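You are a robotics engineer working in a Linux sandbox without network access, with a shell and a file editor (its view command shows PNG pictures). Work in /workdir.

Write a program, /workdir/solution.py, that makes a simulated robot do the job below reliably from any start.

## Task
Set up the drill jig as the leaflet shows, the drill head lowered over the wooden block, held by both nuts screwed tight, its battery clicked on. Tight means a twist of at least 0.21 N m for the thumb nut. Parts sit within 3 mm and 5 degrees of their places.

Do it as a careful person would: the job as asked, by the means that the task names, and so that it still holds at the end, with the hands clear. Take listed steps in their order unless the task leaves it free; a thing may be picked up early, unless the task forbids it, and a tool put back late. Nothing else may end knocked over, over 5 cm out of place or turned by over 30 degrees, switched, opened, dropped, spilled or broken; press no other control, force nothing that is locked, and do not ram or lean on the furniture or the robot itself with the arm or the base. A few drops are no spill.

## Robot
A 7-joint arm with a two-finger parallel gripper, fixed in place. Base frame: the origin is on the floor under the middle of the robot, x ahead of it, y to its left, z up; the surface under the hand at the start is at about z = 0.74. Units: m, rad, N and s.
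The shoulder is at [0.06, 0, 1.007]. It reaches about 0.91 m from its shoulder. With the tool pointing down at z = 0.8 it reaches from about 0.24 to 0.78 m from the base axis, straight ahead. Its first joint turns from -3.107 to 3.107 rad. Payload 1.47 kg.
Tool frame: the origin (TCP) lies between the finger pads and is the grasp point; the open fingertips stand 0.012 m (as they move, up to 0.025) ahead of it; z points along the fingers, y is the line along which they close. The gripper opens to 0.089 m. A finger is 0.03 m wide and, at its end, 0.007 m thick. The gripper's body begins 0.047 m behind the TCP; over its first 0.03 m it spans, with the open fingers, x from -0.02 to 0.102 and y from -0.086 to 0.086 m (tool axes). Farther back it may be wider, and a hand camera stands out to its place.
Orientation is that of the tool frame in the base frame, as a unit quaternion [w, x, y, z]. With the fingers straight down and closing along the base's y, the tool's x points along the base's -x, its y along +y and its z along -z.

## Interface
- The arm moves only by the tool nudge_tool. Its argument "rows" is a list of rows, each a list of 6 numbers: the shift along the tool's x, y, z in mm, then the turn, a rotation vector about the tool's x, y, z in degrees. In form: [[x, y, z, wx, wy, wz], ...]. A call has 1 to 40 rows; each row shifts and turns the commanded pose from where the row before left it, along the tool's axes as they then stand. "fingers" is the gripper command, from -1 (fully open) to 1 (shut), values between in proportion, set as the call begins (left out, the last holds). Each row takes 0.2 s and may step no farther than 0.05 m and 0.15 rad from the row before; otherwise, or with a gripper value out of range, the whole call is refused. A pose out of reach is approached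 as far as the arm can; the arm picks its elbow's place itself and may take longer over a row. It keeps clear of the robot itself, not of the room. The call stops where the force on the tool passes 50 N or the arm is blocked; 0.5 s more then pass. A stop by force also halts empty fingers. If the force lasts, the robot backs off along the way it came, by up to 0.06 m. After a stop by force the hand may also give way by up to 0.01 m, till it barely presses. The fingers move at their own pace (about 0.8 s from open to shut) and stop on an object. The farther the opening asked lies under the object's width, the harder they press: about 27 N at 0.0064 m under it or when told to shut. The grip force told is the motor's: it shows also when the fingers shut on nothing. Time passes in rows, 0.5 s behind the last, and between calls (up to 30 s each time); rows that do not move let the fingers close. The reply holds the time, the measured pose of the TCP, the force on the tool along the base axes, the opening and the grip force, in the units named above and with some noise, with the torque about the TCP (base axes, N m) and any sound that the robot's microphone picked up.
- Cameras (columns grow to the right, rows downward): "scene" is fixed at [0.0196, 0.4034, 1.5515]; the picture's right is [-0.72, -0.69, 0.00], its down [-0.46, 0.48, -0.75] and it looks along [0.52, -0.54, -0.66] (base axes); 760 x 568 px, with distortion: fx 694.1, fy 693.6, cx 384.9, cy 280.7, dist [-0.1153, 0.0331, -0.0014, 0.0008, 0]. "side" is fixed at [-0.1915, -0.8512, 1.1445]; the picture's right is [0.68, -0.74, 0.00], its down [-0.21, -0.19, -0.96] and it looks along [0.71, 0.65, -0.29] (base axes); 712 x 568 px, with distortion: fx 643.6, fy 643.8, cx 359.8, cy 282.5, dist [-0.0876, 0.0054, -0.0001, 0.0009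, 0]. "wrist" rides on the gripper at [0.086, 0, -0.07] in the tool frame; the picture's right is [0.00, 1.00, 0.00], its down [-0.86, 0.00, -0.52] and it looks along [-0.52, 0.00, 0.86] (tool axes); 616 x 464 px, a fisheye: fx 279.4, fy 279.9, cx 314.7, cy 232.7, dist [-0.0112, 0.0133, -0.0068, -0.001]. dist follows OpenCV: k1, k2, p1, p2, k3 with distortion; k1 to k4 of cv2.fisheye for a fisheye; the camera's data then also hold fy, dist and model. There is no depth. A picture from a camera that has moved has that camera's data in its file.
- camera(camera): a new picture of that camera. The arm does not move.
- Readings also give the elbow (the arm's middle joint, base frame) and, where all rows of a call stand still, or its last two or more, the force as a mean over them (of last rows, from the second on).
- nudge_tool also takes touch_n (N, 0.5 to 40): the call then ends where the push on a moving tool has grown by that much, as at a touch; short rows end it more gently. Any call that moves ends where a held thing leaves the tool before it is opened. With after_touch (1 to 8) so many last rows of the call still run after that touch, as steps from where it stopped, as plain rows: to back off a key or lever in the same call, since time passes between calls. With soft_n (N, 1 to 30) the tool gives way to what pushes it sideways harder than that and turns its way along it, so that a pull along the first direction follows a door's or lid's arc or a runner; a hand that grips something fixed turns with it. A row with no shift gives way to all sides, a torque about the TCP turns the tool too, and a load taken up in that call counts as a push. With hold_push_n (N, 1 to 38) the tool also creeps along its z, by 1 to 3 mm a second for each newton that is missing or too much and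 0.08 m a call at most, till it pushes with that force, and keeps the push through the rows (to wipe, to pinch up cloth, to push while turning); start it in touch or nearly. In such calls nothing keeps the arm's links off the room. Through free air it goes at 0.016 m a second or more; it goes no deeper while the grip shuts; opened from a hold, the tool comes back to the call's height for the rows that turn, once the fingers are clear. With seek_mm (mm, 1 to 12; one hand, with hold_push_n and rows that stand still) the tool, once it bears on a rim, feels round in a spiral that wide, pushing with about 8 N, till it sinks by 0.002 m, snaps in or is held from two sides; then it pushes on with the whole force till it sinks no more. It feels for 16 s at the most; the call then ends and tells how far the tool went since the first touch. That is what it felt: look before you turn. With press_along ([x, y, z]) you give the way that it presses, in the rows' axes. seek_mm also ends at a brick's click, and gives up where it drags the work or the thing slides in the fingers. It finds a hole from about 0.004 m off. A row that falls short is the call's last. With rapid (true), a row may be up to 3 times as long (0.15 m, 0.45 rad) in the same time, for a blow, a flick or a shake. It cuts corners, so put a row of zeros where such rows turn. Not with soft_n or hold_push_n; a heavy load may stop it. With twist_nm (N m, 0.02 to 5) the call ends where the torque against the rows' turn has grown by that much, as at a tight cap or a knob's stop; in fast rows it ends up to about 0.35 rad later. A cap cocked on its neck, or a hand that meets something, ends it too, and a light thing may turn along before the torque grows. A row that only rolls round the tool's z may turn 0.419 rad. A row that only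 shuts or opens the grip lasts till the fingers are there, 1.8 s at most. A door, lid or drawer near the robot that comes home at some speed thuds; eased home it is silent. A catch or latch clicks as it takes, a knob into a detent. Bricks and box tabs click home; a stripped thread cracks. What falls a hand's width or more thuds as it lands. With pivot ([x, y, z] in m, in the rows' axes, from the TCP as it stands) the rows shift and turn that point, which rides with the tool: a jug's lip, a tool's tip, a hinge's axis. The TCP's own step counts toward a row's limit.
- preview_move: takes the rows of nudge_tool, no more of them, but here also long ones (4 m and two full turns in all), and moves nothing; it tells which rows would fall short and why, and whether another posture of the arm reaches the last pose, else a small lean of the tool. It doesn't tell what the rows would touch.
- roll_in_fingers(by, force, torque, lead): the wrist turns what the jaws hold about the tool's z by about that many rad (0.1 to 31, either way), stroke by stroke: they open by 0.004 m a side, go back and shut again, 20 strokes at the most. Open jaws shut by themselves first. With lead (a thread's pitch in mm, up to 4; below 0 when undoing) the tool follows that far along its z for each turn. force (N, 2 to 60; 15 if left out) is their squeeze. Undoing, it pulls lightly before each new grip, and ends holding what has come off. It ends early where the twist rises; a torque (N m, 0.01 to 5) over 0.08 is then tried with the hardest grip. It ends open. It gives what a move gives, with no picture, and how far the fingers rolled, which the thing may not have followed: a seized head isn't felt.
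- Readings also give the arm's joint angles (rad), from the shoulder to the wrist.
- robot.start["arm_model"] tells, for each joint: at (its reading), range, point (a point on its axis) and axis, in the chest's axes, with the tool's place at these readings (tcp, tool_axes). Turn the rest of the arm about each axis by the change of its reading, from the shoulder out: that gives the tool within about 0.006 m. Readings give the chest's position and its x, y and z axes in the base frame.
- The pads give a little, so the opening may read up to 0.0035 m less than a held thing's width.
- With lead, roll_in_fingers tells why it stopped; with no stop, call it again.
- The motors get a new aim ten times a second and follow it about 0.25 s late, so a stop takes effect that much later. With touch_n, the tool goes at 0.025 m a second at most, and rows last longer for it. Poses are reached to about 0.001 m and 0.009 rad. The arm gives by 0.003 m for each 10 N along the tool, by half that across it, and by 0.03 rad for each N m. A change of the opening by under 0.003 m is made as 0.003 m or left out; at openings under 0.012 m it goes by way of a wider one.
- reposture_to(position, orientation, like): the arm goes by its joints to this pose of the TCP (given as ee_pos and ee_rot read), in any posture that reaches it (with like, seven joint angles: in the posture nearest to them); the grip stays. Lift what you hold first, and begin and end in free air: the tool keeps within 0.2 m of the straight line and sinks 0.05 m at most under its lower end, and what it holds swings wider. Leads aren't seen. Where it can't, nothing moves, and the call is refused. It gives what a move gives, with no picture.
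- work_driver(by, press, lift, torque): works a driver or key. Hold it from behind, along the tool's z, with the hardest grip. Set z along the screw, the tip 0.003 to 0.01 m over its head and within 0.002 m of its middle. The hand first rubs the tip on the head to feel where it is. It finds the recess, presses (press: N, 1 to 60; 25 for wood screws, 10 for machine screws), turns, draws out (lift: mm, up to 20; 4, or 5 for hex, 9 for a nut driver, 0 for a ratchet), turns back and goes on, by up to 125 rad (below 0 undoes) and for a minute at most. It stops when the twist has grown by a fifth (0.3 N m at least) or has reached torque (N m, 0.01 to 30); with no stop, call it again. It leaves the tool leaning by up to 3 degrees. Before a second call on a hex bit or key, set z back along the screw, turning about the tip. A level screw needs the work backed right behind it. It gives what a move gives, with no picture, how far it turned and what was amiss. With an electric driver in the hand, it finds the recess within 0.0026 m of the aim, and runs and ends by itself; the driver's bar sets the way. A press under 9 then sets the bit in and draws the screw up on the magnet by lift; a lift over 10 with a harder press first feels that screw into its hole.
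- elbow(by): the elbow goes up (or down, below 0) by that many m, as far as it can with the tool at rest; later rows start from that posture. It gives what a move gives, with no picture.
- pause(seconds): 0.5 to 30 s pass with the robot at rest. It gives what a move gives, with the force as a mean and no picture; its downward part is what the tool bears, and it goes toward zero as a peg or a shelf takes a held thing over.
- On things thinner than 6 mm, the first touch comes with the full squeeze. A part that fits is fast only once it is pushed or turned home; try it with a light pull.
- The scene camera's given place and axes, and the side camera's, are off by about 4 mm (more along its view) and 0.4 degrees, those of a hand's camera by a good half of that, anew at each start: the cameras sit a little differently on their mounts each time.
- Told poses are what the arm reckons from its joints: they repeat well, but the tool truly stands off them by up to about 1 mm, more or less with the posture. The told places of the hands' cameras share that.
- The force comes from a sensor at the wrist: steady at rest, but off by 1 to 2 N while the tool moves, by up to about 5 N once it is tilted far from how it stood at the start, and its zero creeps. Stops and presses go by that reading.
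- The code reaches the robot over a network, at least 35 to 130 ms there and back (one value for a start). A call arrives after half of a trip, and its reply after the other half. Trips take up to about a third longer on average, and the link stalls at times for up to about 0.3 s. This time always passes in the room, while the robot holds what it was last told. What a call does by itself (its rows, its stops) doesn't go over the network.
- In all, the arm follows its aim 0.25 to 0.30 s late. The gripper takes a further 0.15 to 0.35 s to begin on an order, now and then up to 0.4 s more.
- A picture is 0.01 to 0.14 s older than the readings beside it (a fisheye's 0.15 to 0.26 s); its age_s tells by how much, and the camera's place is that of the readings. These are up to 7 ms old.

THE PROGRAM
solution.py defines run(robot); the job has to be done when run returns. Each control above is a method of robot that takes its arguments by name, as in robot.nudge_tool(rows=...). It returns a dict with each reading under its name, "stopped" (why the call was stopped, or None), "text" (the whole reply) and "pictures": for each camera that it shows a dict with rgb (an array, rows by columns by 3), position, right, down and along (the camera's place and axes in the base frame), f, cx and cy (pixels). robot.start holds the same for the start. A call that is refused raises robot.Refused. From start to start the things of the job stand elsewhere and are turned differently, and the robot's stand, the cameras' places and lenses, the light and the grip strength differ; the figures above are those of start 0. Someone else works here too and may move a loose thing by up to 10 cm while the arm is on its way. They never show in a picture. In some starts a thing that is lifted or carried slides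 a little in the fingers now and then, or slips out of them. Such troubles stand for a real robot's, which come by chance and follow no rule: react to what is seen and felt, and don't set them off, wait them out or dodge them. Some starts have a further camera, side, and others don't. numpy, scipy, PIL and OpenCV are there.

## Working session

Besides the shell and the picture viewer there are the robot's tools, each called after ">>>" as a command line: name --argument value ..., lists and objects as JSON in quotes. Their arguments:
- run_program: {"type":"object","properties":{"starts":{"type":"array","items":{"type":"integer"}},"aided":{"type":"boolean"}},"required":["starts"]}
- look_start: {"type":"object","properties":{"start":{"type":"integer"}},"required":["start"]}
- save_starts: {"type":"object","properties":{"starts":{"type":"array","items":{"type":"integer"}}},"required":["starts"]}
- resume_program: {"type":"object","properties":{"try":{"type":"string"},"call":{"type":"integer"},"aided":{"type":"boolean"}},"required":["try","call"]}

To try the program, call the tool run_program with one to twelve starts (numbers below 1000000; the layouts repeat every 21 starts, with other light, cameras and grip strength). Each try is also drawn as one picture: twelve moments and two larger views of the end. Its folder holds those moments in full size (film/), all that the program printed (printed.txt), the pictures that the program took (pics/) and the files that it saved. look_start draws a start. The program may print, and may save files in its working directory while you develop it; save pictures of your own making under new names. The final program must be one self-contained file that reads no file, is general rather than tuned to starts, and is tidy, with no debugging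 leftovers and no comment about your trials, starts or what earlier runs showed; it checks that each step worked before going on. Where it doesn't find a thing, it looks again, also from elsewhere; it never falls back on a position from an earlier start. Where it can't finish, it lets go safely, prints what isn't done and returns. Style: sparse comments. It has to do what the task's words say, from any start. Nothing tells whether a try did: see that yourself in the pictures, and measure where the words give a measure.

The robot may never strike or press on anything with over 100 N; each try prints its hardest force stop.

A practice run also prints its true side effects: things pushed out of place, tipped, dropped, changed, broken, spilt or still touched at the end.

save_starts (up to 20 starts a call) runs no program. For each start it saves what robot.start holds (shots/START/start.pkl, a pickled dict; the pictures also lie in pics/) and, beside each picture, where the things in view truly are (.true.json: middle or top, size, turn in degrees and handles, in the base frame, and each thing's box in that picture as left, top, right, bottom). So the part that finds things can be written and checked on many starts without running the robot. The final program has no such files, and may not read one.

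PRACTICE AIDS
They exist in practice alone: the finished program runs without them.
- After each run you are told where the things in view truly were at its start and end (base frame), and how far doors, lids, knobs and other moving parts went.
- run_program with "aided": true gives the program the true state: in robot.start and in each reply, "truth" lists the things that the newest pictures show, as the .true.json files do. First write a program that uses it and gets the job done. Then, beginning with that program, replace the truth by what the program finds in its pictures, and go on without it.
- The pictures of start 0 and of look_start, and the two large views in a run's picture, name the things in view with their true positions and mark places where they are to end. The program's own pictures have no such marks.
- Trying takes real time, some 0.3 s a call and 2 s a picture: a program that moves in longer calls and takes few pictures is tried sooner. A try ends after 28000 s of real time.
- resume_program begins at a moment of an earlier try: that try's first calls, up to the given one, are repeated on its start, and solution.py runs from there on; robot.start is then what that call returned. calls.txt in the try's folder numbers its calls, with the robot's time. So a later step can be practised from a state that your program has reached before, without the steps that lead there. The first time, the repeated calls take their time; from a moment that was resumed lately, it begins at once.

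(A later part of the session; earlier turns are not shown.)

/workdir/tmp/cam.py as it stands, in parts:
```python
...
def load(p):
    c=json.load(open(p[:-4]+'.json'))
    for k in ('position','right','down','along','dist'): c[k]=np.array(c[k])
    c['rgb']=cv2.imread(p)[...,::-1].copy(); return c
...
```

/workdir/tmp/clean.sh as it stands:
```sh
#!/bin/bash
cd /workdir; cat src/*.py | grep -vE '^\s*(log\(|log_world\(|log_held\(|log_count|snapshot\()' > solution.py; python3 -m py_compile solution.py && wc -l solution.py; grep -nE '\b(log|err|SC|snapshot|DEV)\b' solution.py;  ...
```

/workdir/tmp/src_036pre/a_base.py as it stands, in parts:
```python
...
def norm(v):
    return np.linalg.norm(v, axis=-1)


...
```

```bash
cd /workdir; for r in runs/036_*; do echo $r; grep "pick board" -A2 $r/log.txt | cut -c1-160 | head -4; grep -E "press|pull" $r/log.txt | cut -c1-140; done; cp -r src tmp/src_036; tmp/clean.sh; sed -n 1,60p solution.py
```

```text
runs/036_start149
96/23/175s pick board fetch lean 22 pitch 23 askew 14 [ 0.36  0.17 -0.17 -0.05 -0.04 -0.13] err None
99/23/184s   width 50.0 [0.0, -0.8, 2.7] [ 0.26  0.3   0.96  0.22 -0.2   0.04]
105/23/194s   down True [ 0.56  0.02 20.14  0.07 -0.16  0.21] [0.1, -0.6, 0.5]
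--
425/76/1015s   press True [ 0.7  -0.76  0.24 -0.03 -0.34 -0.08] [0.7, -0.4, 1.1]
427/76/1018s   pull 1.0 0.0 -0.82 4.15
runs/036_start170
96/23/178s pick board fetch lean 15 pitch 15 askew 24 [-0.07  0.29 -0.09  0.05 -0.04 -0.19] err None
99/23/185s   width 49.9 [-0.2, 0.9, -0.1] [ 0.31 -1.02  0.25 -0.01 -0.11 -0.12]
105/23/196s   down True [ 0.48  0.15 19.53  0.14  0.08 -0.17] [-0.4, 0.8, 0.6]
--
422/76/1072s   press True [ 1.51 -0.51  0.89  0.06 -0.62  0.29] [1.3, -0.2, -1.0]
424/76/1074s   pull 1.0 0.0 -0.77 1.68
426/76/1076s   pull 2.0 0.0 -0.77 4.67
runs/036_start191
96/23/174s pick board fetch lean 22 pitch 23 askew 14 [-0.08  0.15 -0.01  0.09  0.   -0.15] err None
99/23/182s   width 50.8 [-0.3, -0.7, 2.3] [ 0.44  0.75  1.45 -0.18  0.05  0.12]
105/23/193s   down True [ 0.5  -0.12 20.24 -0.    0.12 -0.  ] [-0.1, 0.1, 0.0]
--
418/76/986s   press True [ 0.25 -0.28  0.64 -0.19 -0.48 -0.12] [0.0, -0.3, 0.7]
420/76/988s   pull 1.0 0.0 -0.68 1.43
422/76/990s   pull 2.0 0.0 -0.68 4.4
1923 solution.py
456:        r, g, b = np.log(self.image + 5).transpose(2, 0, 1)
"""Sets up the spot drill jig: pins, waste board, block, sleeves, drill head, washers, nuts, battery."""
import functools
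import itertools

import cv2
import numpy as np
from scipy import ndimage
from scipy.spatial import ConvexHull
from scipy.spatial.transform import Rotation

MM = 1e-3
X, Y, Z = np.eye(3)
BENCH = 0.74
OPEN = 0.089


class Trouble(Exception):
    """A step did not work."""


# ---------------------------------------------------------------- geometry

def unit(v):
    v = np.asarray(v, float)
    return v / (np.linalg.norm(v, axis=-1, keepdims=True) + 1e-12)


def norm(v):
    return np.linalg.norm(v, axis=-1)


def turn(axis, degrees):
    return Rotation.from_rotvec(unit(axis) * np.radians(degrees)).as_matrix()


def rotvec(R):
    return Rotation.from_matrix(R).as_rotvec()


def spin(w):
    return Rotation.from_rotvec(w).as_matrix()


def angle(a, b):
    return np.degrees(np.arccos(np.clip(np.sum(unit(a) * unit(b), -1), -1, 1)))


def swing(a, b):
    """The shortest turn that takes direction a to b."""
    axis = np.cross(a, b)
    if norm(axis) < 1e-9:
        axis = np.cross(a, X if abs(a[0]) < 0.9 else Y)
    return turn(axis, angle(a, b))


def pose(p=(0, 0, 0), R=None):
    T = np.eye(4)
    T[:3, 3] = p
    if R is not None:
        T[:3, :3] = R
```

```bash
cd /workdir && grep -nE '^\s*#|  # ' solution.py | grep -v -- '-----' | cut -c1-170; echo ---; grep -nE 'open\(|pickle|truth|import |print\(|sleep' solution.py; echo ---; python3 - <<'EOF'
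import ast,collections,re
src=open('solution.py').read(); t=ast.parse(src)
for f in ast.walk(t):
    if isinstance(f,ast.FunctionDef):
        st={n.id for n in ast.walk(f) if isinstance(n,ast.Name) and isinstance(n.ctx,ast.Store)}|{a.arg for a in f.args.args}
        ld={n.id for n in ast.walk(f) if isinstance(n,ast.Name) and isinstance(n.ctx,ast.Load)}
        u=st-ld-{'_','self'}
        if u: print('unused',f.name,f.lineno,u)
names=[n.name for n in ast.walk(t) if isinstance(n,(ast.FunctionDef,ast.ClassDef))]+[x.id for n in t.body if isinstance(n,ast.Assign) for tt in n.targets for x in ast.walk(tt) if isinstance(x,ast.Name)]
for n in set(names):
    if len(re.findall(r'\b'+n+r'\b',src))<2: print('once',n)
attrs={n.attr for n in ast.walk(t) if isinstance(n,ast.Attribute) and isinstance(n.ctx,ast.Store)}-{n.attr for n in ast.walk(t) if isinstance(n,ast.Attribute) and isinstance(n.ctx,ast.Load)}
print('attrs never read',attrs); print('longest',max(map(len,src.splitlines())))
EOF
md5sum solution.py; cp solution.py tmp/final_036.py
```

```text
373:# Each colour as middles and spreads of the three tones (see View.tones), counted from the bench's.
561:# The ways each kind can rest: its turn, and after how many degrees about the vertical its outline repeats.
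997:# The forearm as balls: how far back from the wrist joint, how far aside along that joint's axis, radius (mm).
1030:# Faces to pinch: closing axis, width, their span across that axis and along z, the depth worth having (mm).
1041:# Further faces, good only for setting a part down elsewhere, and for sliding the heavy head along the bench.
1150:        # A hand tipped sideways lifts one finger nearly off the thin board's edge.
1357:        # How far short of its goal the part may stop, and the sideways steps (mm) to try where it catches.
1367:        # Wood that leans toward the fences takes the hand camera's bracket past the post.
1572:# Twists (N m) to tighten to; the lower ones are for fingers that slip before the first is reached.
1679:        # The battery is nearly square, and the fingers tell its sides apart better than the camera.
---
2:import functools
3:import itertools
5:import cv2
6:import numpy as np
7:from scipy import ndimage
8:from scipy.spatial import ConvexHull
9:from scipy.spatial.transform import Rotation
1887:                print(f"Setback: {trouble}.")
1921:            print(f"Stopped: {trouble}.")
1923:    print("Not done: " + ", ".join(undone) + "." if undone else "The drill jig is set up.")
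---
unused edges 194 {'eye'}
once run
attrs never read set()
longest 125
94a5571e45498c8aae7cc2b9e228da03  solution.py
```

```bash
cd /workdir && grep -n "def edges" -A4 solution.py; awk 'length>120' solution.py | wc -l
```

```text
194:    def edges(self, eye, pitch):
195-        for k, a, b in itertools.product(range(3), (-1, 1), (-1, 1)):
196-            s = spread(2 * self.half[k], pitch)
197-            corner = np.roll(np.stack([2 * s - 1, a + 0 * s, b + 0 * s], 1), k, 1)
198-            yield self.centre + corner * self.half, np.tile(np.eye(3)[k], (len(s), 1))
--
228:    def edges(self, eye, pitch):
229-        for radius, sign in zip(self.ends, (-1, 1)):
230-            yield circle(self.centre + sign * self.half[2] * Z, radius, pitch)
231-        to = eye - self.centre
232-        s = spread(2 * self.half[2], pitch)[:, None]
--
265:    def edges(self, eye, pitch):
266-        lines = [e for piece in self.pieces for e in piece.edges(eye, pitch)]
267-        lines += [circle(m[:3], m[3] / 2, pitch) for m in self.mouths]
268-        return np.vstack([p for p, _ in lines]), np.vstack([t for _, t in lines])
269-
12
```

>>> run_program --starts '[200,201,202,203,204,205,206,207,208,209,210]'

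```text
start 200: the program ran to its end; ended at 1142 s after 501 calls; force stops 0; side effects: none; picture: runs/037_start200/film.png
truly, at the start (base frame, m): waste board middle [0.662, 0.049, 0.746], turned 29.0 degrees; wooden block middle [0.488, 0.138, 0.749], turned -46.0 degrees; stop pin middle [0.678, -0.043, 0.764], turned -112.0 degrees; depth sleeve middle [0.615, 0.28, 0.797], turned -90.0 degrees; thick washer middle [0.52, -0.285, 0.758], turned -90.0 degrees; stop pin middle [0.668, 0.218, 0.764], turned -33.0 degrees; depth sleeve middle [0.615, 0.22, 0.797], turned -90.0 degrees; thick washer middle [0.517, -0.383, 0.75], turned -66.0 degrees; small drill head middle [0.7, -0.284, 0.763], turned 12.0 degrees; thumb nut middle [0.521, -0.44, 0.756], turned -108.0 degrees; thumb nut middle [0.451, -0.355, 0.748], turned -117.0 degrees; battery pack middle [0.413, -0.293, 0.757], turned 66.0 degrees
truly, at the end (base frame, m): waste board middle [0.535, -0.099, 0.762], turned -90.0 degrees; wooden block middle [0.535, -0.101, 0.777], turned -90.0 degrees; stop pin middle [0.502, -0.065, 0.768], turned 44.0 degrees; depth sleeve middle [0.535, -0.179, 0.805], turned -130.0 degrees; thick washer middle [0.534, -0.022, 0.875], turned -113.0 degrees; stop pin middle [0.502, -0.135, 0.768], turned -87.0 degrees; depth sleeve middle [0.535, -0.022, 0.805], turned -109.0 degrees; thick washer middle [0.535, -0.178, 0.875], turned -67.0 degrees; small drill head middle [0.534, -0.101, 0.862], turned 90.0 degrees; thumb nut middle [0.535, -0.178, 0.886], turned -113.0 degrees; thumb nut middle [0.535, -0.022, 0.886], turned -97.0 degrees; battery pack middle [0.534, -0.101, 0.946], turned 90.0 degrees
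Setback: the held thing left the tool.
Setback: the held thing left the tool.
Setback: stopped in row 3: the held thing left the tool.
The drill jig is set up.

start 201: the program ran to its end; ended at 1040 s after 435 calls; force stops 0; side effects: none; picture: runs/037_start201/film.png
truly, at the start (base frame, m): waste board middle [0.814, -0.154, 0.746], turned 54.0 degrees; wooden block middle [0.45, 0.234, 0.749], turned 40.0 degrees; stop pin middle [0.496, 0.015, 0.764], turned -98.0 degrees; depth sleeve middle [0.665, 0.23, 0.797], turned -90.0 degrees; thick washer middle [0.567, -0.333, 0.758], turned -92.0 degrees; stop pin middle [0.725, 0.145, 0.764], turned 129.0 degrees; depth sleeve middle [0.665, 0.17, 0.797], turned -90.0 degrees; thick washer middle [0.568, -0.418, 0.75], turned -96.0 degrees; small drill head middle [0.605, -0.41, 0.771], turned 160.0 degrees; thumb nut middle [0.397, -0.423, 0.748], turned -50.0 degrees; thumb nut middle [0.434, -0.503, 0.748], turned -12.0 degrees; battery pack middle [0.609, -0.561, 0.757], turned 80.0 degrees
truly, at the end (base frame, m): waste board middle [0.585, -0.15, 0.762], turned 90.0 degrees; wooden block middle [0.585, -0.151, 0.777], turned -90.0 degrees; stop pin middle [0.552, -0.115, 0.768], turned -73.0 degrees; depth sleeve middle [0.585, -0.228, 0.805], turned -139.0 degrees; stop pin middle [0.552, -0.185, 0.768], turned 93.0 degrees; depth sleeve middle [0.585, -0.072, 0.805], turned -123.0 degrees; thick washer middle [0.585, -0.228, 0.875], turned -78.0 degrees; small drill head middle [0.585, -0.15, 0.862], turned 90.0 degrees; thumb nut middle [0.585, -0.072, 0.886], turned -42.0 degrees; thumb nut middle [0.585, -0.228, 0.886], turned -20.0 degrees; battery pack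 middle [0.585, -0.15, 0.946], turned 90.0 degrees
The drill jig is set up.

start 202: the program ran to its end; ended at 1105 s after 431 calls; force stops 0; side effects: none; picture: runs/037_start202/film.png
truly, at the start (base frame, m): waste board middle [0.664, -0.202, 0.746], turned 8.0 degrees; wooden block middle [0.33, -0.102, 0.749], turned 50.0 degrees; stop pin middle [0.681, -0.35, 0.764], turned 101.0 degrees; depth sleeve middle [0.615, 0.08, 0.797], turned -90.0 degrees; thick washer middle [0.53, -0.481, 0.756], turned -89.0 degrees; stop pin middle [0.717, -0.077, 0.764], turned 11.0 degrees; depth sleeve middle [0.615, 0.02, 0.797], turned -90.0 degrees; thick washer middle [0.523, -0.554, 0.75], turned -64.0 degrees; small drill head middle [0.61, -0.555, 0.827], turned -90.0 degrees; thumb nut middle [0.413, -0.403, 0.748], turned 164.0 degrees; thumb nut middle [0.542, -0.652, 0.756], turned 149.0 degrees; battery pack middle [0.451, -0.68, 0.757], turned -167.0 degrees
truly, at the end (base frame, m): waste board middle [0.535, -0.301, 0.762], turned -90.0 degrees; wooden block middle [0.536, -0.3, 0.777], turned -90.0 degrees; stop pin middle [0.502, -0.335, 0.768], turned 96.0 degrees; depth sleeve middle [0.534, -0.378, 0.805], turned -146.0 degrees; thick washer middle [0.535, -0.223, 0.875], turned -155.0 degrees; stop pin middle [0.502, -0.266, 0.768], turned 45.0 degrees; depth sleeve middle [0.535, -0.222, 0.805], turned -120.0 degrees; thick washer middle [0.535, -0.379, 0.875], turned -50.0 degrees; small drill head middle [0.535, -0.301, 0.862], turned -90.0 degrees; thumb nut middle [0.535, -0.222, 0.886], turned 160.0 degrees; thumb nut middle [0.535, -0.378, 0.886], turned 84.0 degrees; battery pack middle [0.535, -0.301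, 0.946], turned -90.0 degrees
The drill jig is set up.

start 203: the program ran to its end; ended at 1186 s after 467 calls; force stops 0; side effects: none; picture: runs/037_start203/film.png
truly, at the start (base frame, m): waste board middle [0.712, -0.183, 0.746], turned -85.0 degrees; wooden block middle [0.441, 0.241, 0.749], turned -98.0 degrees; stop pin middle [0.711, 0.099, 0.764], turned -16.0 degrees; depth sleeve middle [0.615, 0.18, 0.797], turned -90.0 degrees; thick washer middle [0.514, -0.383, 0.758], turned -98.0 degrees; stop pin middle [0.713, -0.08, 0.764], turned 50.0 degrees; depth sleeve middle [0.615, 0.12, 0.797], turned -90.0 degrees; thick washer middle [0.511, -0.431, 0.757], turned -103.0 degrees; small drill head middle [0.734, -0.415, 0.763], turned -26.0 degrees; thumb nut middle [0.433, -0.536, 0.748], turned 133.0 degrees; thumb nut middle [0.691, -0.558, 0.748], turned -102.0 degrees; battery pack middle [0.447, -0.62, 0.757], turned 49.0 degrees
truly, at the end (base frame, m): waste board middle [0.535, -0.199, 0.762], turned -90.0 degrees; wooden block middle [0.536, -0.2, 0.777], turned 90.0 degrees; stop pin middle [0.503, -0.235, 0.768], turned -51.0 degrees; depth sleeve middle [0.536, -0.278, 0.805], turned -138.0 degrees; thick washer middle [0.535, -0.122, 0.875], turned -106.0 degrees; stop pin middle [0.502, -0.165, 0.768], turned 86.0 degrees; depth sleeve middle [0.535, -0.122, 0.805], turned -115.0 degrees; thick washer middle [0.535, -0.278, 0.875], turned 158.0 degrees; small drill head middle [0.535, -0.2, 0.862], turned -90.0 degrees; thumb nut middle [0.535, -0.122, 0.886], turned 151.0 degrees; thumb nut middle [0.535, -0.278, 0.886], turned 36.0 degrees; battery pack middle [0.535, -0.2, 0.946], turned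 90.0 degrees
The drill jig is set up.

start 204: the program ran to its end; ended at 1145 s after 474 calls; force stops 0; side effects: none; picture: runs/037_start204/film.png
truly, at the start (base frame, m): waste board middle [0.72, -0.09, 0.746], turned 109.0 degrees; wooden block middle [0.709, 0.317, 0.749], turned -78.0 degrees; stop pin middle [0.73, 0.074, 0.764], turned 153.0 degrees; depth sleeve middle [0.665, 0.23, 0.797], turned -90.0 degrees; thick washer middle [0.569, -0.337, 0.758], turned -68.0 degrees; stop pin middle [0.6, 0.077, 0.764], turned -171.0 degrees; depth sleeve middle [0.665, 0.17, 0.797], turned -90.0 degrees; thick washer middle [0.559, -0.382, 0.756], turned -90.0 degrees; small drill head middle [0.724, -0.519, 0.763], turned -72.0 degrees; thumb nut middle [0.54, -0.449, 0.752], turned 163.0 degrees; thumb nut middle [0.591, -0.502, 0.756], turned -114.0 degrees; battery pack middle [0.775, -0.263, 0.757], turned -140.0 degrees
truly, at the end (base frame, m): waste board middle [0.585, -0.15, 0.762], turned -90.0 degrees; wooden block middle [0.585, -0.151, 0.777], turned -90.0 degrees; stop pin middle [0.552, -0.186, 0.768], turned 114.0 degrees; depth sleeve middle [0.585, -0.228, 0.805], turned -140.0 degrees; thick washer middle [0.584, -0.072, 0.875], turned -56.0 degrees; stop pin middle [0.552, -0.115, 0.768], turned -146.0 degrees; depth sleeve middle [0.585, -0.072, 0.805], turned -124.0 degrees; thick washer middle [0.585, -0.229, 0.875], turned 157.0 degrees; small drill head middle [0.585, -0.15, 0.862], turned 90.0 degrees; thumb nut middle [0.585, -0.072, 0.886], turned 148.0 degrees; thumb nut middle [0.585, -0.228, 0.886], turned -130.0 degrees; battery pack middle [0.585, -0.15, 0.946], turned -90.0 degrees
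Setback: the board has moved.
Setback: stopped in row 2: the held thing left the tool.
The drill jig is set up.

start 205: the program ran to its end; ended at 1041 s after 421 calls; force stops 0; side effects: none; picture: runs/037_start205/film.png
truly, at the start (base frame, m): waste board middle [0.72, -0.139, 0.746], turned 81.0 degrees; wooden block middle [0.339, 0.014, 0.749], turned 12.0 degrees; stop pin middle [0.403, -0.079, 0.764], turned -127.0 degrees; depth sleeve middle [0.615, 0.18, 0.797], turned -90.0 degrees; thick washer middle [0.53, -0.389, 0.756], turned -98.0 degrees; stop pin middle [0.747, 0.132, 0.764], turned -62.0 degrees; depth sleeve middle [0.615, 0.12, 0.797], turned -90.0 degrees; thick washer middle [0.519, -0.469, 0.75], turned -78.0 degrees; small drill head middle [0.61, -0.455, 0.827], turned -90.0 degrees; thumb nut middle [0.309, -0.378, 0.748], turned -180.0 degrees; thumb nut middle [0.361, -0.488, 0.748], turned 95.0 degrees; battery pack middle [0.331, -0.303, 0.757], turned -75.0 degrees
truly, at the end (base frame, m): waste board middle [0.535, -0.2, 0.762], turned 90.0 degrees; wooden block middle [0.535, -0.201, 0.777], turned -90.0 degrees; stop pin middle [0.502, -0.165, 0.768], turned -84.0 degrees; depth sleeve middle [0.535, -0.279, 0.805], turned -140.0 degrees; thick washer middle [0.535, -0.122, 0.875], turned -116.0 degrees; stop pin middle [0.502, -0.235, 0.768], turned -107.0 degrees; depth sleeve middle [0.535, -0.122, 0.805], turned -115.0 degrees; thick washer middle [0.535, -0.279, 0.875], turned -68.0 degrees; small drill head middle [0.535, -0.2, 0.862], turned -90.0 degrees; thumb nut middle [0.535, -0.122, 0.886], turned -159.0 degrees; thumb nut middle [0.535, -0.278, 0.886], turned 96.0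 degrees; battery pack middle [0.535, -0.2, 0.946], turned -90.0 degrees
The drill jig is set up.

start 206: the program ran to its end; ended at 1172 s after 491 calls; force stops 0; side effects: none; picture: runs/037_start206/film.png
truly, at the start (base frame, m): waste board middle [0.732, 0.012, 0.746], turned -177.0 degrees; wooden block middle [0.306, 0.066, 0.749], turned 112.0 degrees; stop pin middle [0.545, 0.106, 0.764], turned 98.0 degrees; depth sleeve middle [0.615, 0.18, 0.797], turned -90.0 degrees; thick washer middle [0.52, -0.385, 0.758], turned -90.0 degrees; stop pin middle [0.678, -0.313, 0.764], turned -164.0 degrees; depth sleeve middle [0.615, 0.12, 0.797], turned -90.0 degrees; thick washer middle [0.53, -0.481, 0.75], turned -86.0 degrees; small drill head middle [0.765, -0.468, 0.763], turned -112.0 degrees; thumb nut middle [0.36, -0.31, 0.748], turned 70.0 degrees; thumb nut middle [0.407, -0.395, 0.748], turned -8.0 degrees; battery pack middle [0.548, -0.337, 0.757], turned 92.0 degrees
truly, at the end (base frame, m): waste board middle [0.535, -0.2, 0.762], turned -90.0 degrees; wooden block middle [0.535, -0.2, 0.777], turned 90.0 degrees; stop pin middle [0.502, -0.165, 0.768], turned 115.0 degrees; depth sleeve middle [0.535, -0.278, 0.805], turned -139.0 degrees; thick washer middle [0.535, -0.122, 0.875], turned -57.0 degrees; stop pin middle [0.502, -0.235, 0.768], turned -172.0 degrees; depth sleeve middle [0.535, -0.122, 0.805], turned -123.0 degrees; thick washer middle [0.535, -0.278, 0.875], turned -22.0 degrees; small drill head middle [0.535, -0.2, 0.862], turned -90.0 degrees; thumb nut middle [0.535, -0.122, 0.886], turned 80.0 degrees; thumb nut middle [0.535, -0.278, 0.886], turned -15.0 degrees; battery pack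 middle [0.535, -0.2, 0.946], turned 90.0 degrees
Setback: stopped in row 20: the held thing left the tool.
Setback: the held thing left the tool.
Setback: the held thing left the tool.
The drill jig is set up.

start 207: the program ran to its end; ended at 1115 s after 443 calls; force stops 0; side effects: none; picture: runs/037_start207/film.png
truly, at the start (base frame, m): waste board middle [0.434, -0.072, 0.746], turned -140.0 degrees; wooden block middle [0.406, 0.103, 0.749], turned 99.0 degrees; stop pin middle [0.462, -0.159, 0.764], turned -109.0 degrees; depth sleeve middle [0.665, 0.13, 0.797], turned -90.0 degrees; thick washer middle [0.57, -0.435, 0.758], turned -90.0 degrees; stop pin middle [0.711, -0.211, 0.764], turned 119.0 degrees; depth sleeve middle [0.665, 0.07, 0.797], turned -90.0 degrees; thick washer middle [0.57, -0.485, 0.758], turned -90.0 degrees; small drill head middle [0.66, -0.505, 0.827], turned -90.0 degrees; thumb nut middle [0.433, -0.508, 0.748], turned 66.0 degrees; thumb nut middle [0.468, -0.586, 0.748], turned 25.0 degrees; battery pack middle [0.766, -0.498, 0.757], turned -47.0 degrees
truly, at the end (base frame, m): waste board middle [0.584, -0.25, 0.762], turned 90.0 degrees; wooden block middle [0.585, -0.25, 0.777], turned -90.0 degrees; stop pin middle [0.552, -0.215, 0.768], turned -60.0 degrees; depth sleeve middle [0.585, -0.329, 0.805], turned -131.0 degrees; thick washer middle [0.585, -0.173, 0.875], turned -96.0 degrees; stop pin middle [0.552, -0.285, 0.768], turned 105.0 degrees; depth sleeve middle [0.585, -0.172, 0.805], turned -116.0 degrees; thick washer middle [0.585, -0.329, 0.875], turned -6.0 degrees; small drill head middle [0.585, -0.251, 0.862], turned -90.0 degrees; thumb nut middle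 [0.585, -0.172, 0.886], turned 74.0 degrees; thumb nut middle [0.585, -0.328, 0.886], turned 29.0 degrees; battery pack middle [0.585, -0.251, 0.946], turned 90.0 degrees
The drill jig is set up.

start 208: the program ran to its end; ended at 1049 s after 431 calls; force stops 0; side effects: none; picture: runs/037_start208/film.png
truly, at the start (base frame, m): waste board middle [0.687, -0.273, 0.746], turned -31.0 degrees; wooden block middle [0.514, 0.243, 0.749], turned -99.0 degrees; stop pin middle [0.66, 0.004, 0.764], turned -78.0 degrees; depth sleeve middle [0.615, 0.18, 0.797], turned -90.0 degrees; thick washer middle [0.52, -0.385, 0.758], turned -90.0 degrees; stop pin middle [0.465, 0.017, 0.764], turned -106.0 degrees; depth sleeve middle [0.615, 0.12, 0.797], turned -90.0 degrees; thick washer middle [0.512, -0.453, 0.75], turned -83.0 degrees; small drill head middle [0.61, -0.455, 0.827], turned -90.0 degrees; thumb nut middle [0.413, -0.506, 0.748], turned 18.0 degrees; thumb nut middle [0.466, -0.561, 0.748], turned -19.0 degrees; battery pack middle [0.434, -0.338, 0.757], turned 28.0 degrees
truly, at the end (base frame, m): waste board middle [0.534, -0.201, 0.762], turned 90.0 degrees; wooden block middle [0.535, -0.2, 0.777], turned 90.0 degrees; stop pin middle [0.502, -0.235, 0.768], turned -111.0 degrees; depth sleeve middle [0.535, -0.278, 0.805], turned -139.0 degrees; thick washer middle [0.535, -0.122, 0.875], turned -96.0 degrees; stop pin middle [0.502, -0.165, 0.768], turned -90.0 degrees; depth sleeve middle [0.535, -0.122, 0.805], turned -120.0 degrees; thick washer middle [0.535, -0.278, 0.875], turned -66.0 degrees; small drill head middle [0.535, -0.2, 0.862], turned -90.0 degrees; thumb nut middle [0.535, -0.122, 0.886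], turned 31.0 degrees; thumb nut middle [0.535, -0.278, 0.886], turned -55.0 degrees; battery pack middle [0.535, -0.2, 0.946], turned 90.0 degrees
Setback: the fingers missed the washer.
The drill jig is set up.

start 209: the program ran to its end; ended at 1103 s after 494 calls; force stops 0; side effects: none; picture: runs/037_start209/film.png
truly, at the start (base frame, m): waste board middle [0.568, 0.124, 0.746], turned -142.0 degrees; wooden block middle [0.434, 0.102, 0.749], turned 87.0 degrees; stop pin middle [0.743, -0.183, 0.764], turned -171.0 degrees; depth sleeve middle [0.715, 0.23, 0.797], turned -90.0 degrees; thick washer middle [0.618, -0.333, 0.758], turned -64.0 degrees; stop pin middle [0.74, 0.109, 0.764], turned -77.0 degrees; depth sleeve middle [0.715, 0.17, 0.797], turned -90.0 degrees; thick washer middle [0.62, -0.385, 0.759], turned -90.0 degrees; small drill head middle [0.626, -0.457, 0.771], turned -99.0 degrees; thumb nut middle [0.557, -0.459, 0.749], turned 52.0 degrees; thumb nut middle [0.569, -0.57, 0.748], turned 65.0 degrees; battery pack middle [0.47, -0.251, 0.757], turned -100.0 degrees
truly, at the end (base frame, m): waste board middle [0.635, -0.15, 0.762], turned 90.0 degrees; wooden block middle [0.635, -0.15, 0.777], turned -90.0 degrees; stop pin middle [0.602, -0.185, 0.768], turned -172.0 degrees; depth sleeve middle [0.635, -0.228, 0.805], turned -125.0 degrees; thick washer middle [0.635, -0.072, 0.875], turned -75.0 degrees; stop pin middle [0.602, -0.115, 0.768], turned -23.0 degrees; depth sleeve middle [0.635, -0.072, 0.805], turned -102.0 degrees; thick washer middle [0.635, -0.229, 0.875], turned -108.0 degrees; small drill head middle [0.635, -0.151, 0.862], turned 90.0 degrees; thumb nut middle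 [0.635, -0.072, 0.886], turned 46.0 degrees; thumb nut middle [0.635, -0.228, 0.886], turned 74.0 degrees; battery pack middle [0.635, -0.151, 0.946], turned -90.0 degrees
Setback: the held thing left the tool.
Setback: the held thing left the tool.
The drill jig is set up.

start 210: the program ran to its end; ended at 1083 s after 457 calls; force stops 0; side effects: none; picture: runs/037_start210/film.png
truly, at the start (base frame, m): waste board middle [0.716, -0.08, 0.746], turned 18.0 degrees; wooden block middle [0.422, 0.019, 0.749], turned -37.0 degrees; stop pin middle [0.679, 0.104, 0.764], turned 142.0 degrees; depth sleeve middle [0.615, 0.18, 0.797], turned -90.0 degrees; thick washer middle [0.52, -0.385, 0.758], turned -90.0 degrees; stop pin middle [0.636, -0.154, 0.764], turned -101.0 degrees; depth sleeve middle [0.615, 0.12, 0.797], turned -90.0 degrees; thick washer middle [0.51, -0.455, 0.75], turned -86.0 degrees; small drill head middle [0.641, -0.456, 0.771], turned -149.0 degrees; thumb nut middle [0.358, -0.435, 0.748], turned -112.0 degrees; thumb nut middle [0.316, -0.527, 0.748], turned 95.0 degrees; battery pack middle [0.665, -0.297, 0.757], turned -151.0 degrees
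truly, at the end (base frame, m): waste board middle [0.535, -0.2, 0.762], turned -90.0 degrees; wooden block middle [0.535, -0.2, 0.777], turned -90.0 degrees; stop pin middle [0.502, -0.235, 0.768], turned 105.0 degrees; depth sleeve middle [0.535, -0.278, 0.805], turned -139.0 degrees; thick washer middle [0.535, -0.122, 0.875], turned -96.0 degrees; stop pin middle [0.502, -0.165, 0.768], turned -60.0 degrees; depth sleeve middle [0.535, -0.122, 0.805], turned -117.0 degrees; thick washer middle [0.535, -0.279, 0.875], turned -28.0 degrees; small drill head middle [0.535, -0.2, 0.862], turned 90.0 degrees; thumb nut middle [0.535, -0.122, 0.886], turned -93.0 degrees; thumb nut middle [0.535, -0.278, 0.886], turned 95.0 degrees; battery pack middle [0.535, -0.2, 0.946], turned -90.0 degrees
Setback: the held thing left the tool.
Setback: the block has moved.
The drill jig is set up.
```

View /workdir/runs/037_start201/film.png

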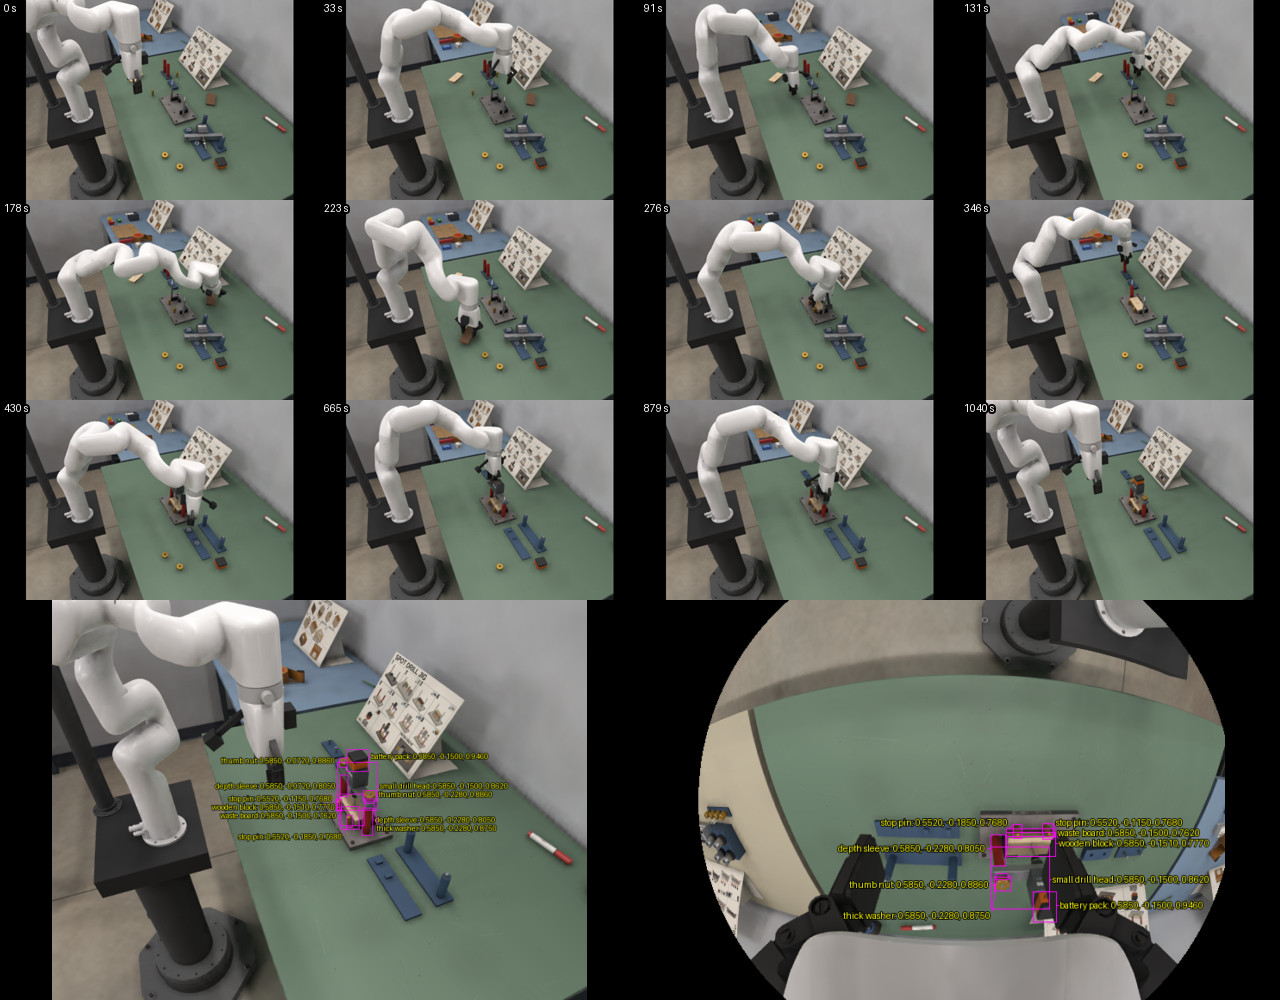

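```bash
cd /workdir; md5sum solution.py; ls runs/037_start201 runs/037_start201/film; ls runs/037_start201/pics | tail -50 | tr '\n' ' '; tail -5 runs/037_start201/calls.txt | cut -c1-300; grep -n roll_in runs/037_start201/calls.txt | cut -c1-300
```

```text
94a5571e45498c8aae7cc2b9e228da03  solution.py
runs/037_start201:
calls.txt
film
film.png
pics
printed.txt
solution.py

runs/037_start201/film:
00_0s.png
01_33s.png
02_91s.png
03_131s.png
04_178s.png
05_223s.png
06_276s.png
07_346s.png
08_430s.png
09_665s.png
10_879s.png
11_1040s.png
312_wrist.json 312_wrist.png 319_wrist.json 319_wrist.png 322_wrist.json 322_wrist.png 325_wrist.json 325_wrist.png 335_wrist.json 335_wrist.png 342_wrist.json 342_wrist.png 346_wrist.json 346_wrist.png 350_wrist.json 350_wrist.png 353_wrist.json 353_wrist.png 362_wrist.json 362_wrist.png 370_wrist.json 370_wrist.png 384_wrist.json 384_wrist.png 390_wrist.json 390_wrist.png 393_wrist.json 393_wrist.png 396_wrist.json 396_wrist.png 405_wrist.json 405_wrist.png 413_wrist.json 413_wrist.png 426_wrist.json 426_wrist.png 436_wrist.json 436_wrist.png 446_wrist.json 446_wrist.png 450_wrist.json 450_wrist.png 454_wrist.json 454_wrist.png 457_wrist.json 457_wrist.png 466_wrist.json 466_wrist.png 479_wrist.json 479_wrist.png 431 1032.7 s nudge_tool
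432 1033.8 s pause
433 1033.8 s camera
434 1035.9 s nudge_tool
435 1039.8 s reposture_to
336:336 603.2 s roll_in_fingers
338:338 665.5 s roll_in_fingers
340:340 703.3 s roll_in_fingers
375:375 814.9 s roll_in_fingers
377:377 878.6 s roll_in_fingers
379:379 916.9 s roll_in_fingers
388:388 961.6 s roll_in_fingers
397:397 983.3 s roll_in_fingers
```

```bash
cd /workdir && cat > tmp/w201.py <<'EOF'
import json,glob,cv2,numpy as np
out=[]
for f in sorted(glob.glob('runs/037_start201/pics/*_wrist.json')):
    n=int(f.split('/')[-1][:3])
    if n<295: continue
    c=json.load(open(f)); im=cv2.imread(f[:-4]+'png')
    d=np.array([.585,-.072,.875])-c['position']; v=np.array([d@c['right'],d@c['down'],d@c['along']])
    if v[2]<=0 or np.linalg.norm(d)>.3: continue
    th=np.arctan2(np.hypot(*v[:2]),v[2]); u=np.array([c['cx'],c['cy']])+c['f']*th*v[:2]/np.hypot(*v[:2])
    crop=cv2.resize(cv2.getRectSubPix(im,(90,90),tuple(map(float,u))),(240,240),interpolation=cv2.INTER_CUBIC)
    cv2.putText(crop,str(n),(4,18),0,.6,(0,255,255),2); out.append(crop)
while len(out)%5: out.append(out[0]*0)
cv2.imwrite('tmp/w201.png',np.vstack([np.hstack(out[i:i+5]) for i in range(0,len(out),5)]))
EOF
python3 tmp/w201.py; grep -c "left the tool" runs/037_*/printed.txt
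```

```text
runs/037_start200/printed.txt:3
runs/037_start201/printed.txt:0
runs/037_start202/printed.txt:0
runs/037_start203/printed.txt:0
runs/037_start204/printed.txt:1
runs/037_start205/printed.txt:0
runs/037_start206/printed.txt:3
runs/037_start207/printed.txt:0
runs/037_start208/printed.txt:0
runs/037_start209/printed.txt:2
runs/037_start210/printed.txt:1
```

View /workdir/tmp/w201.png

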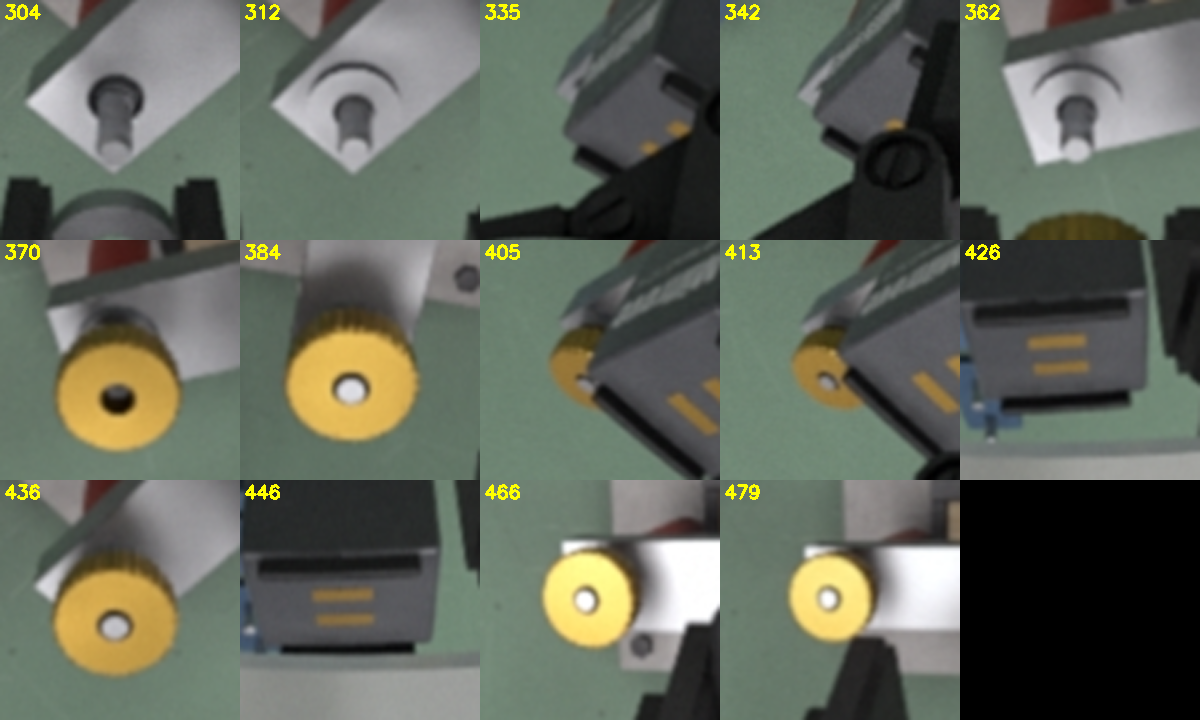

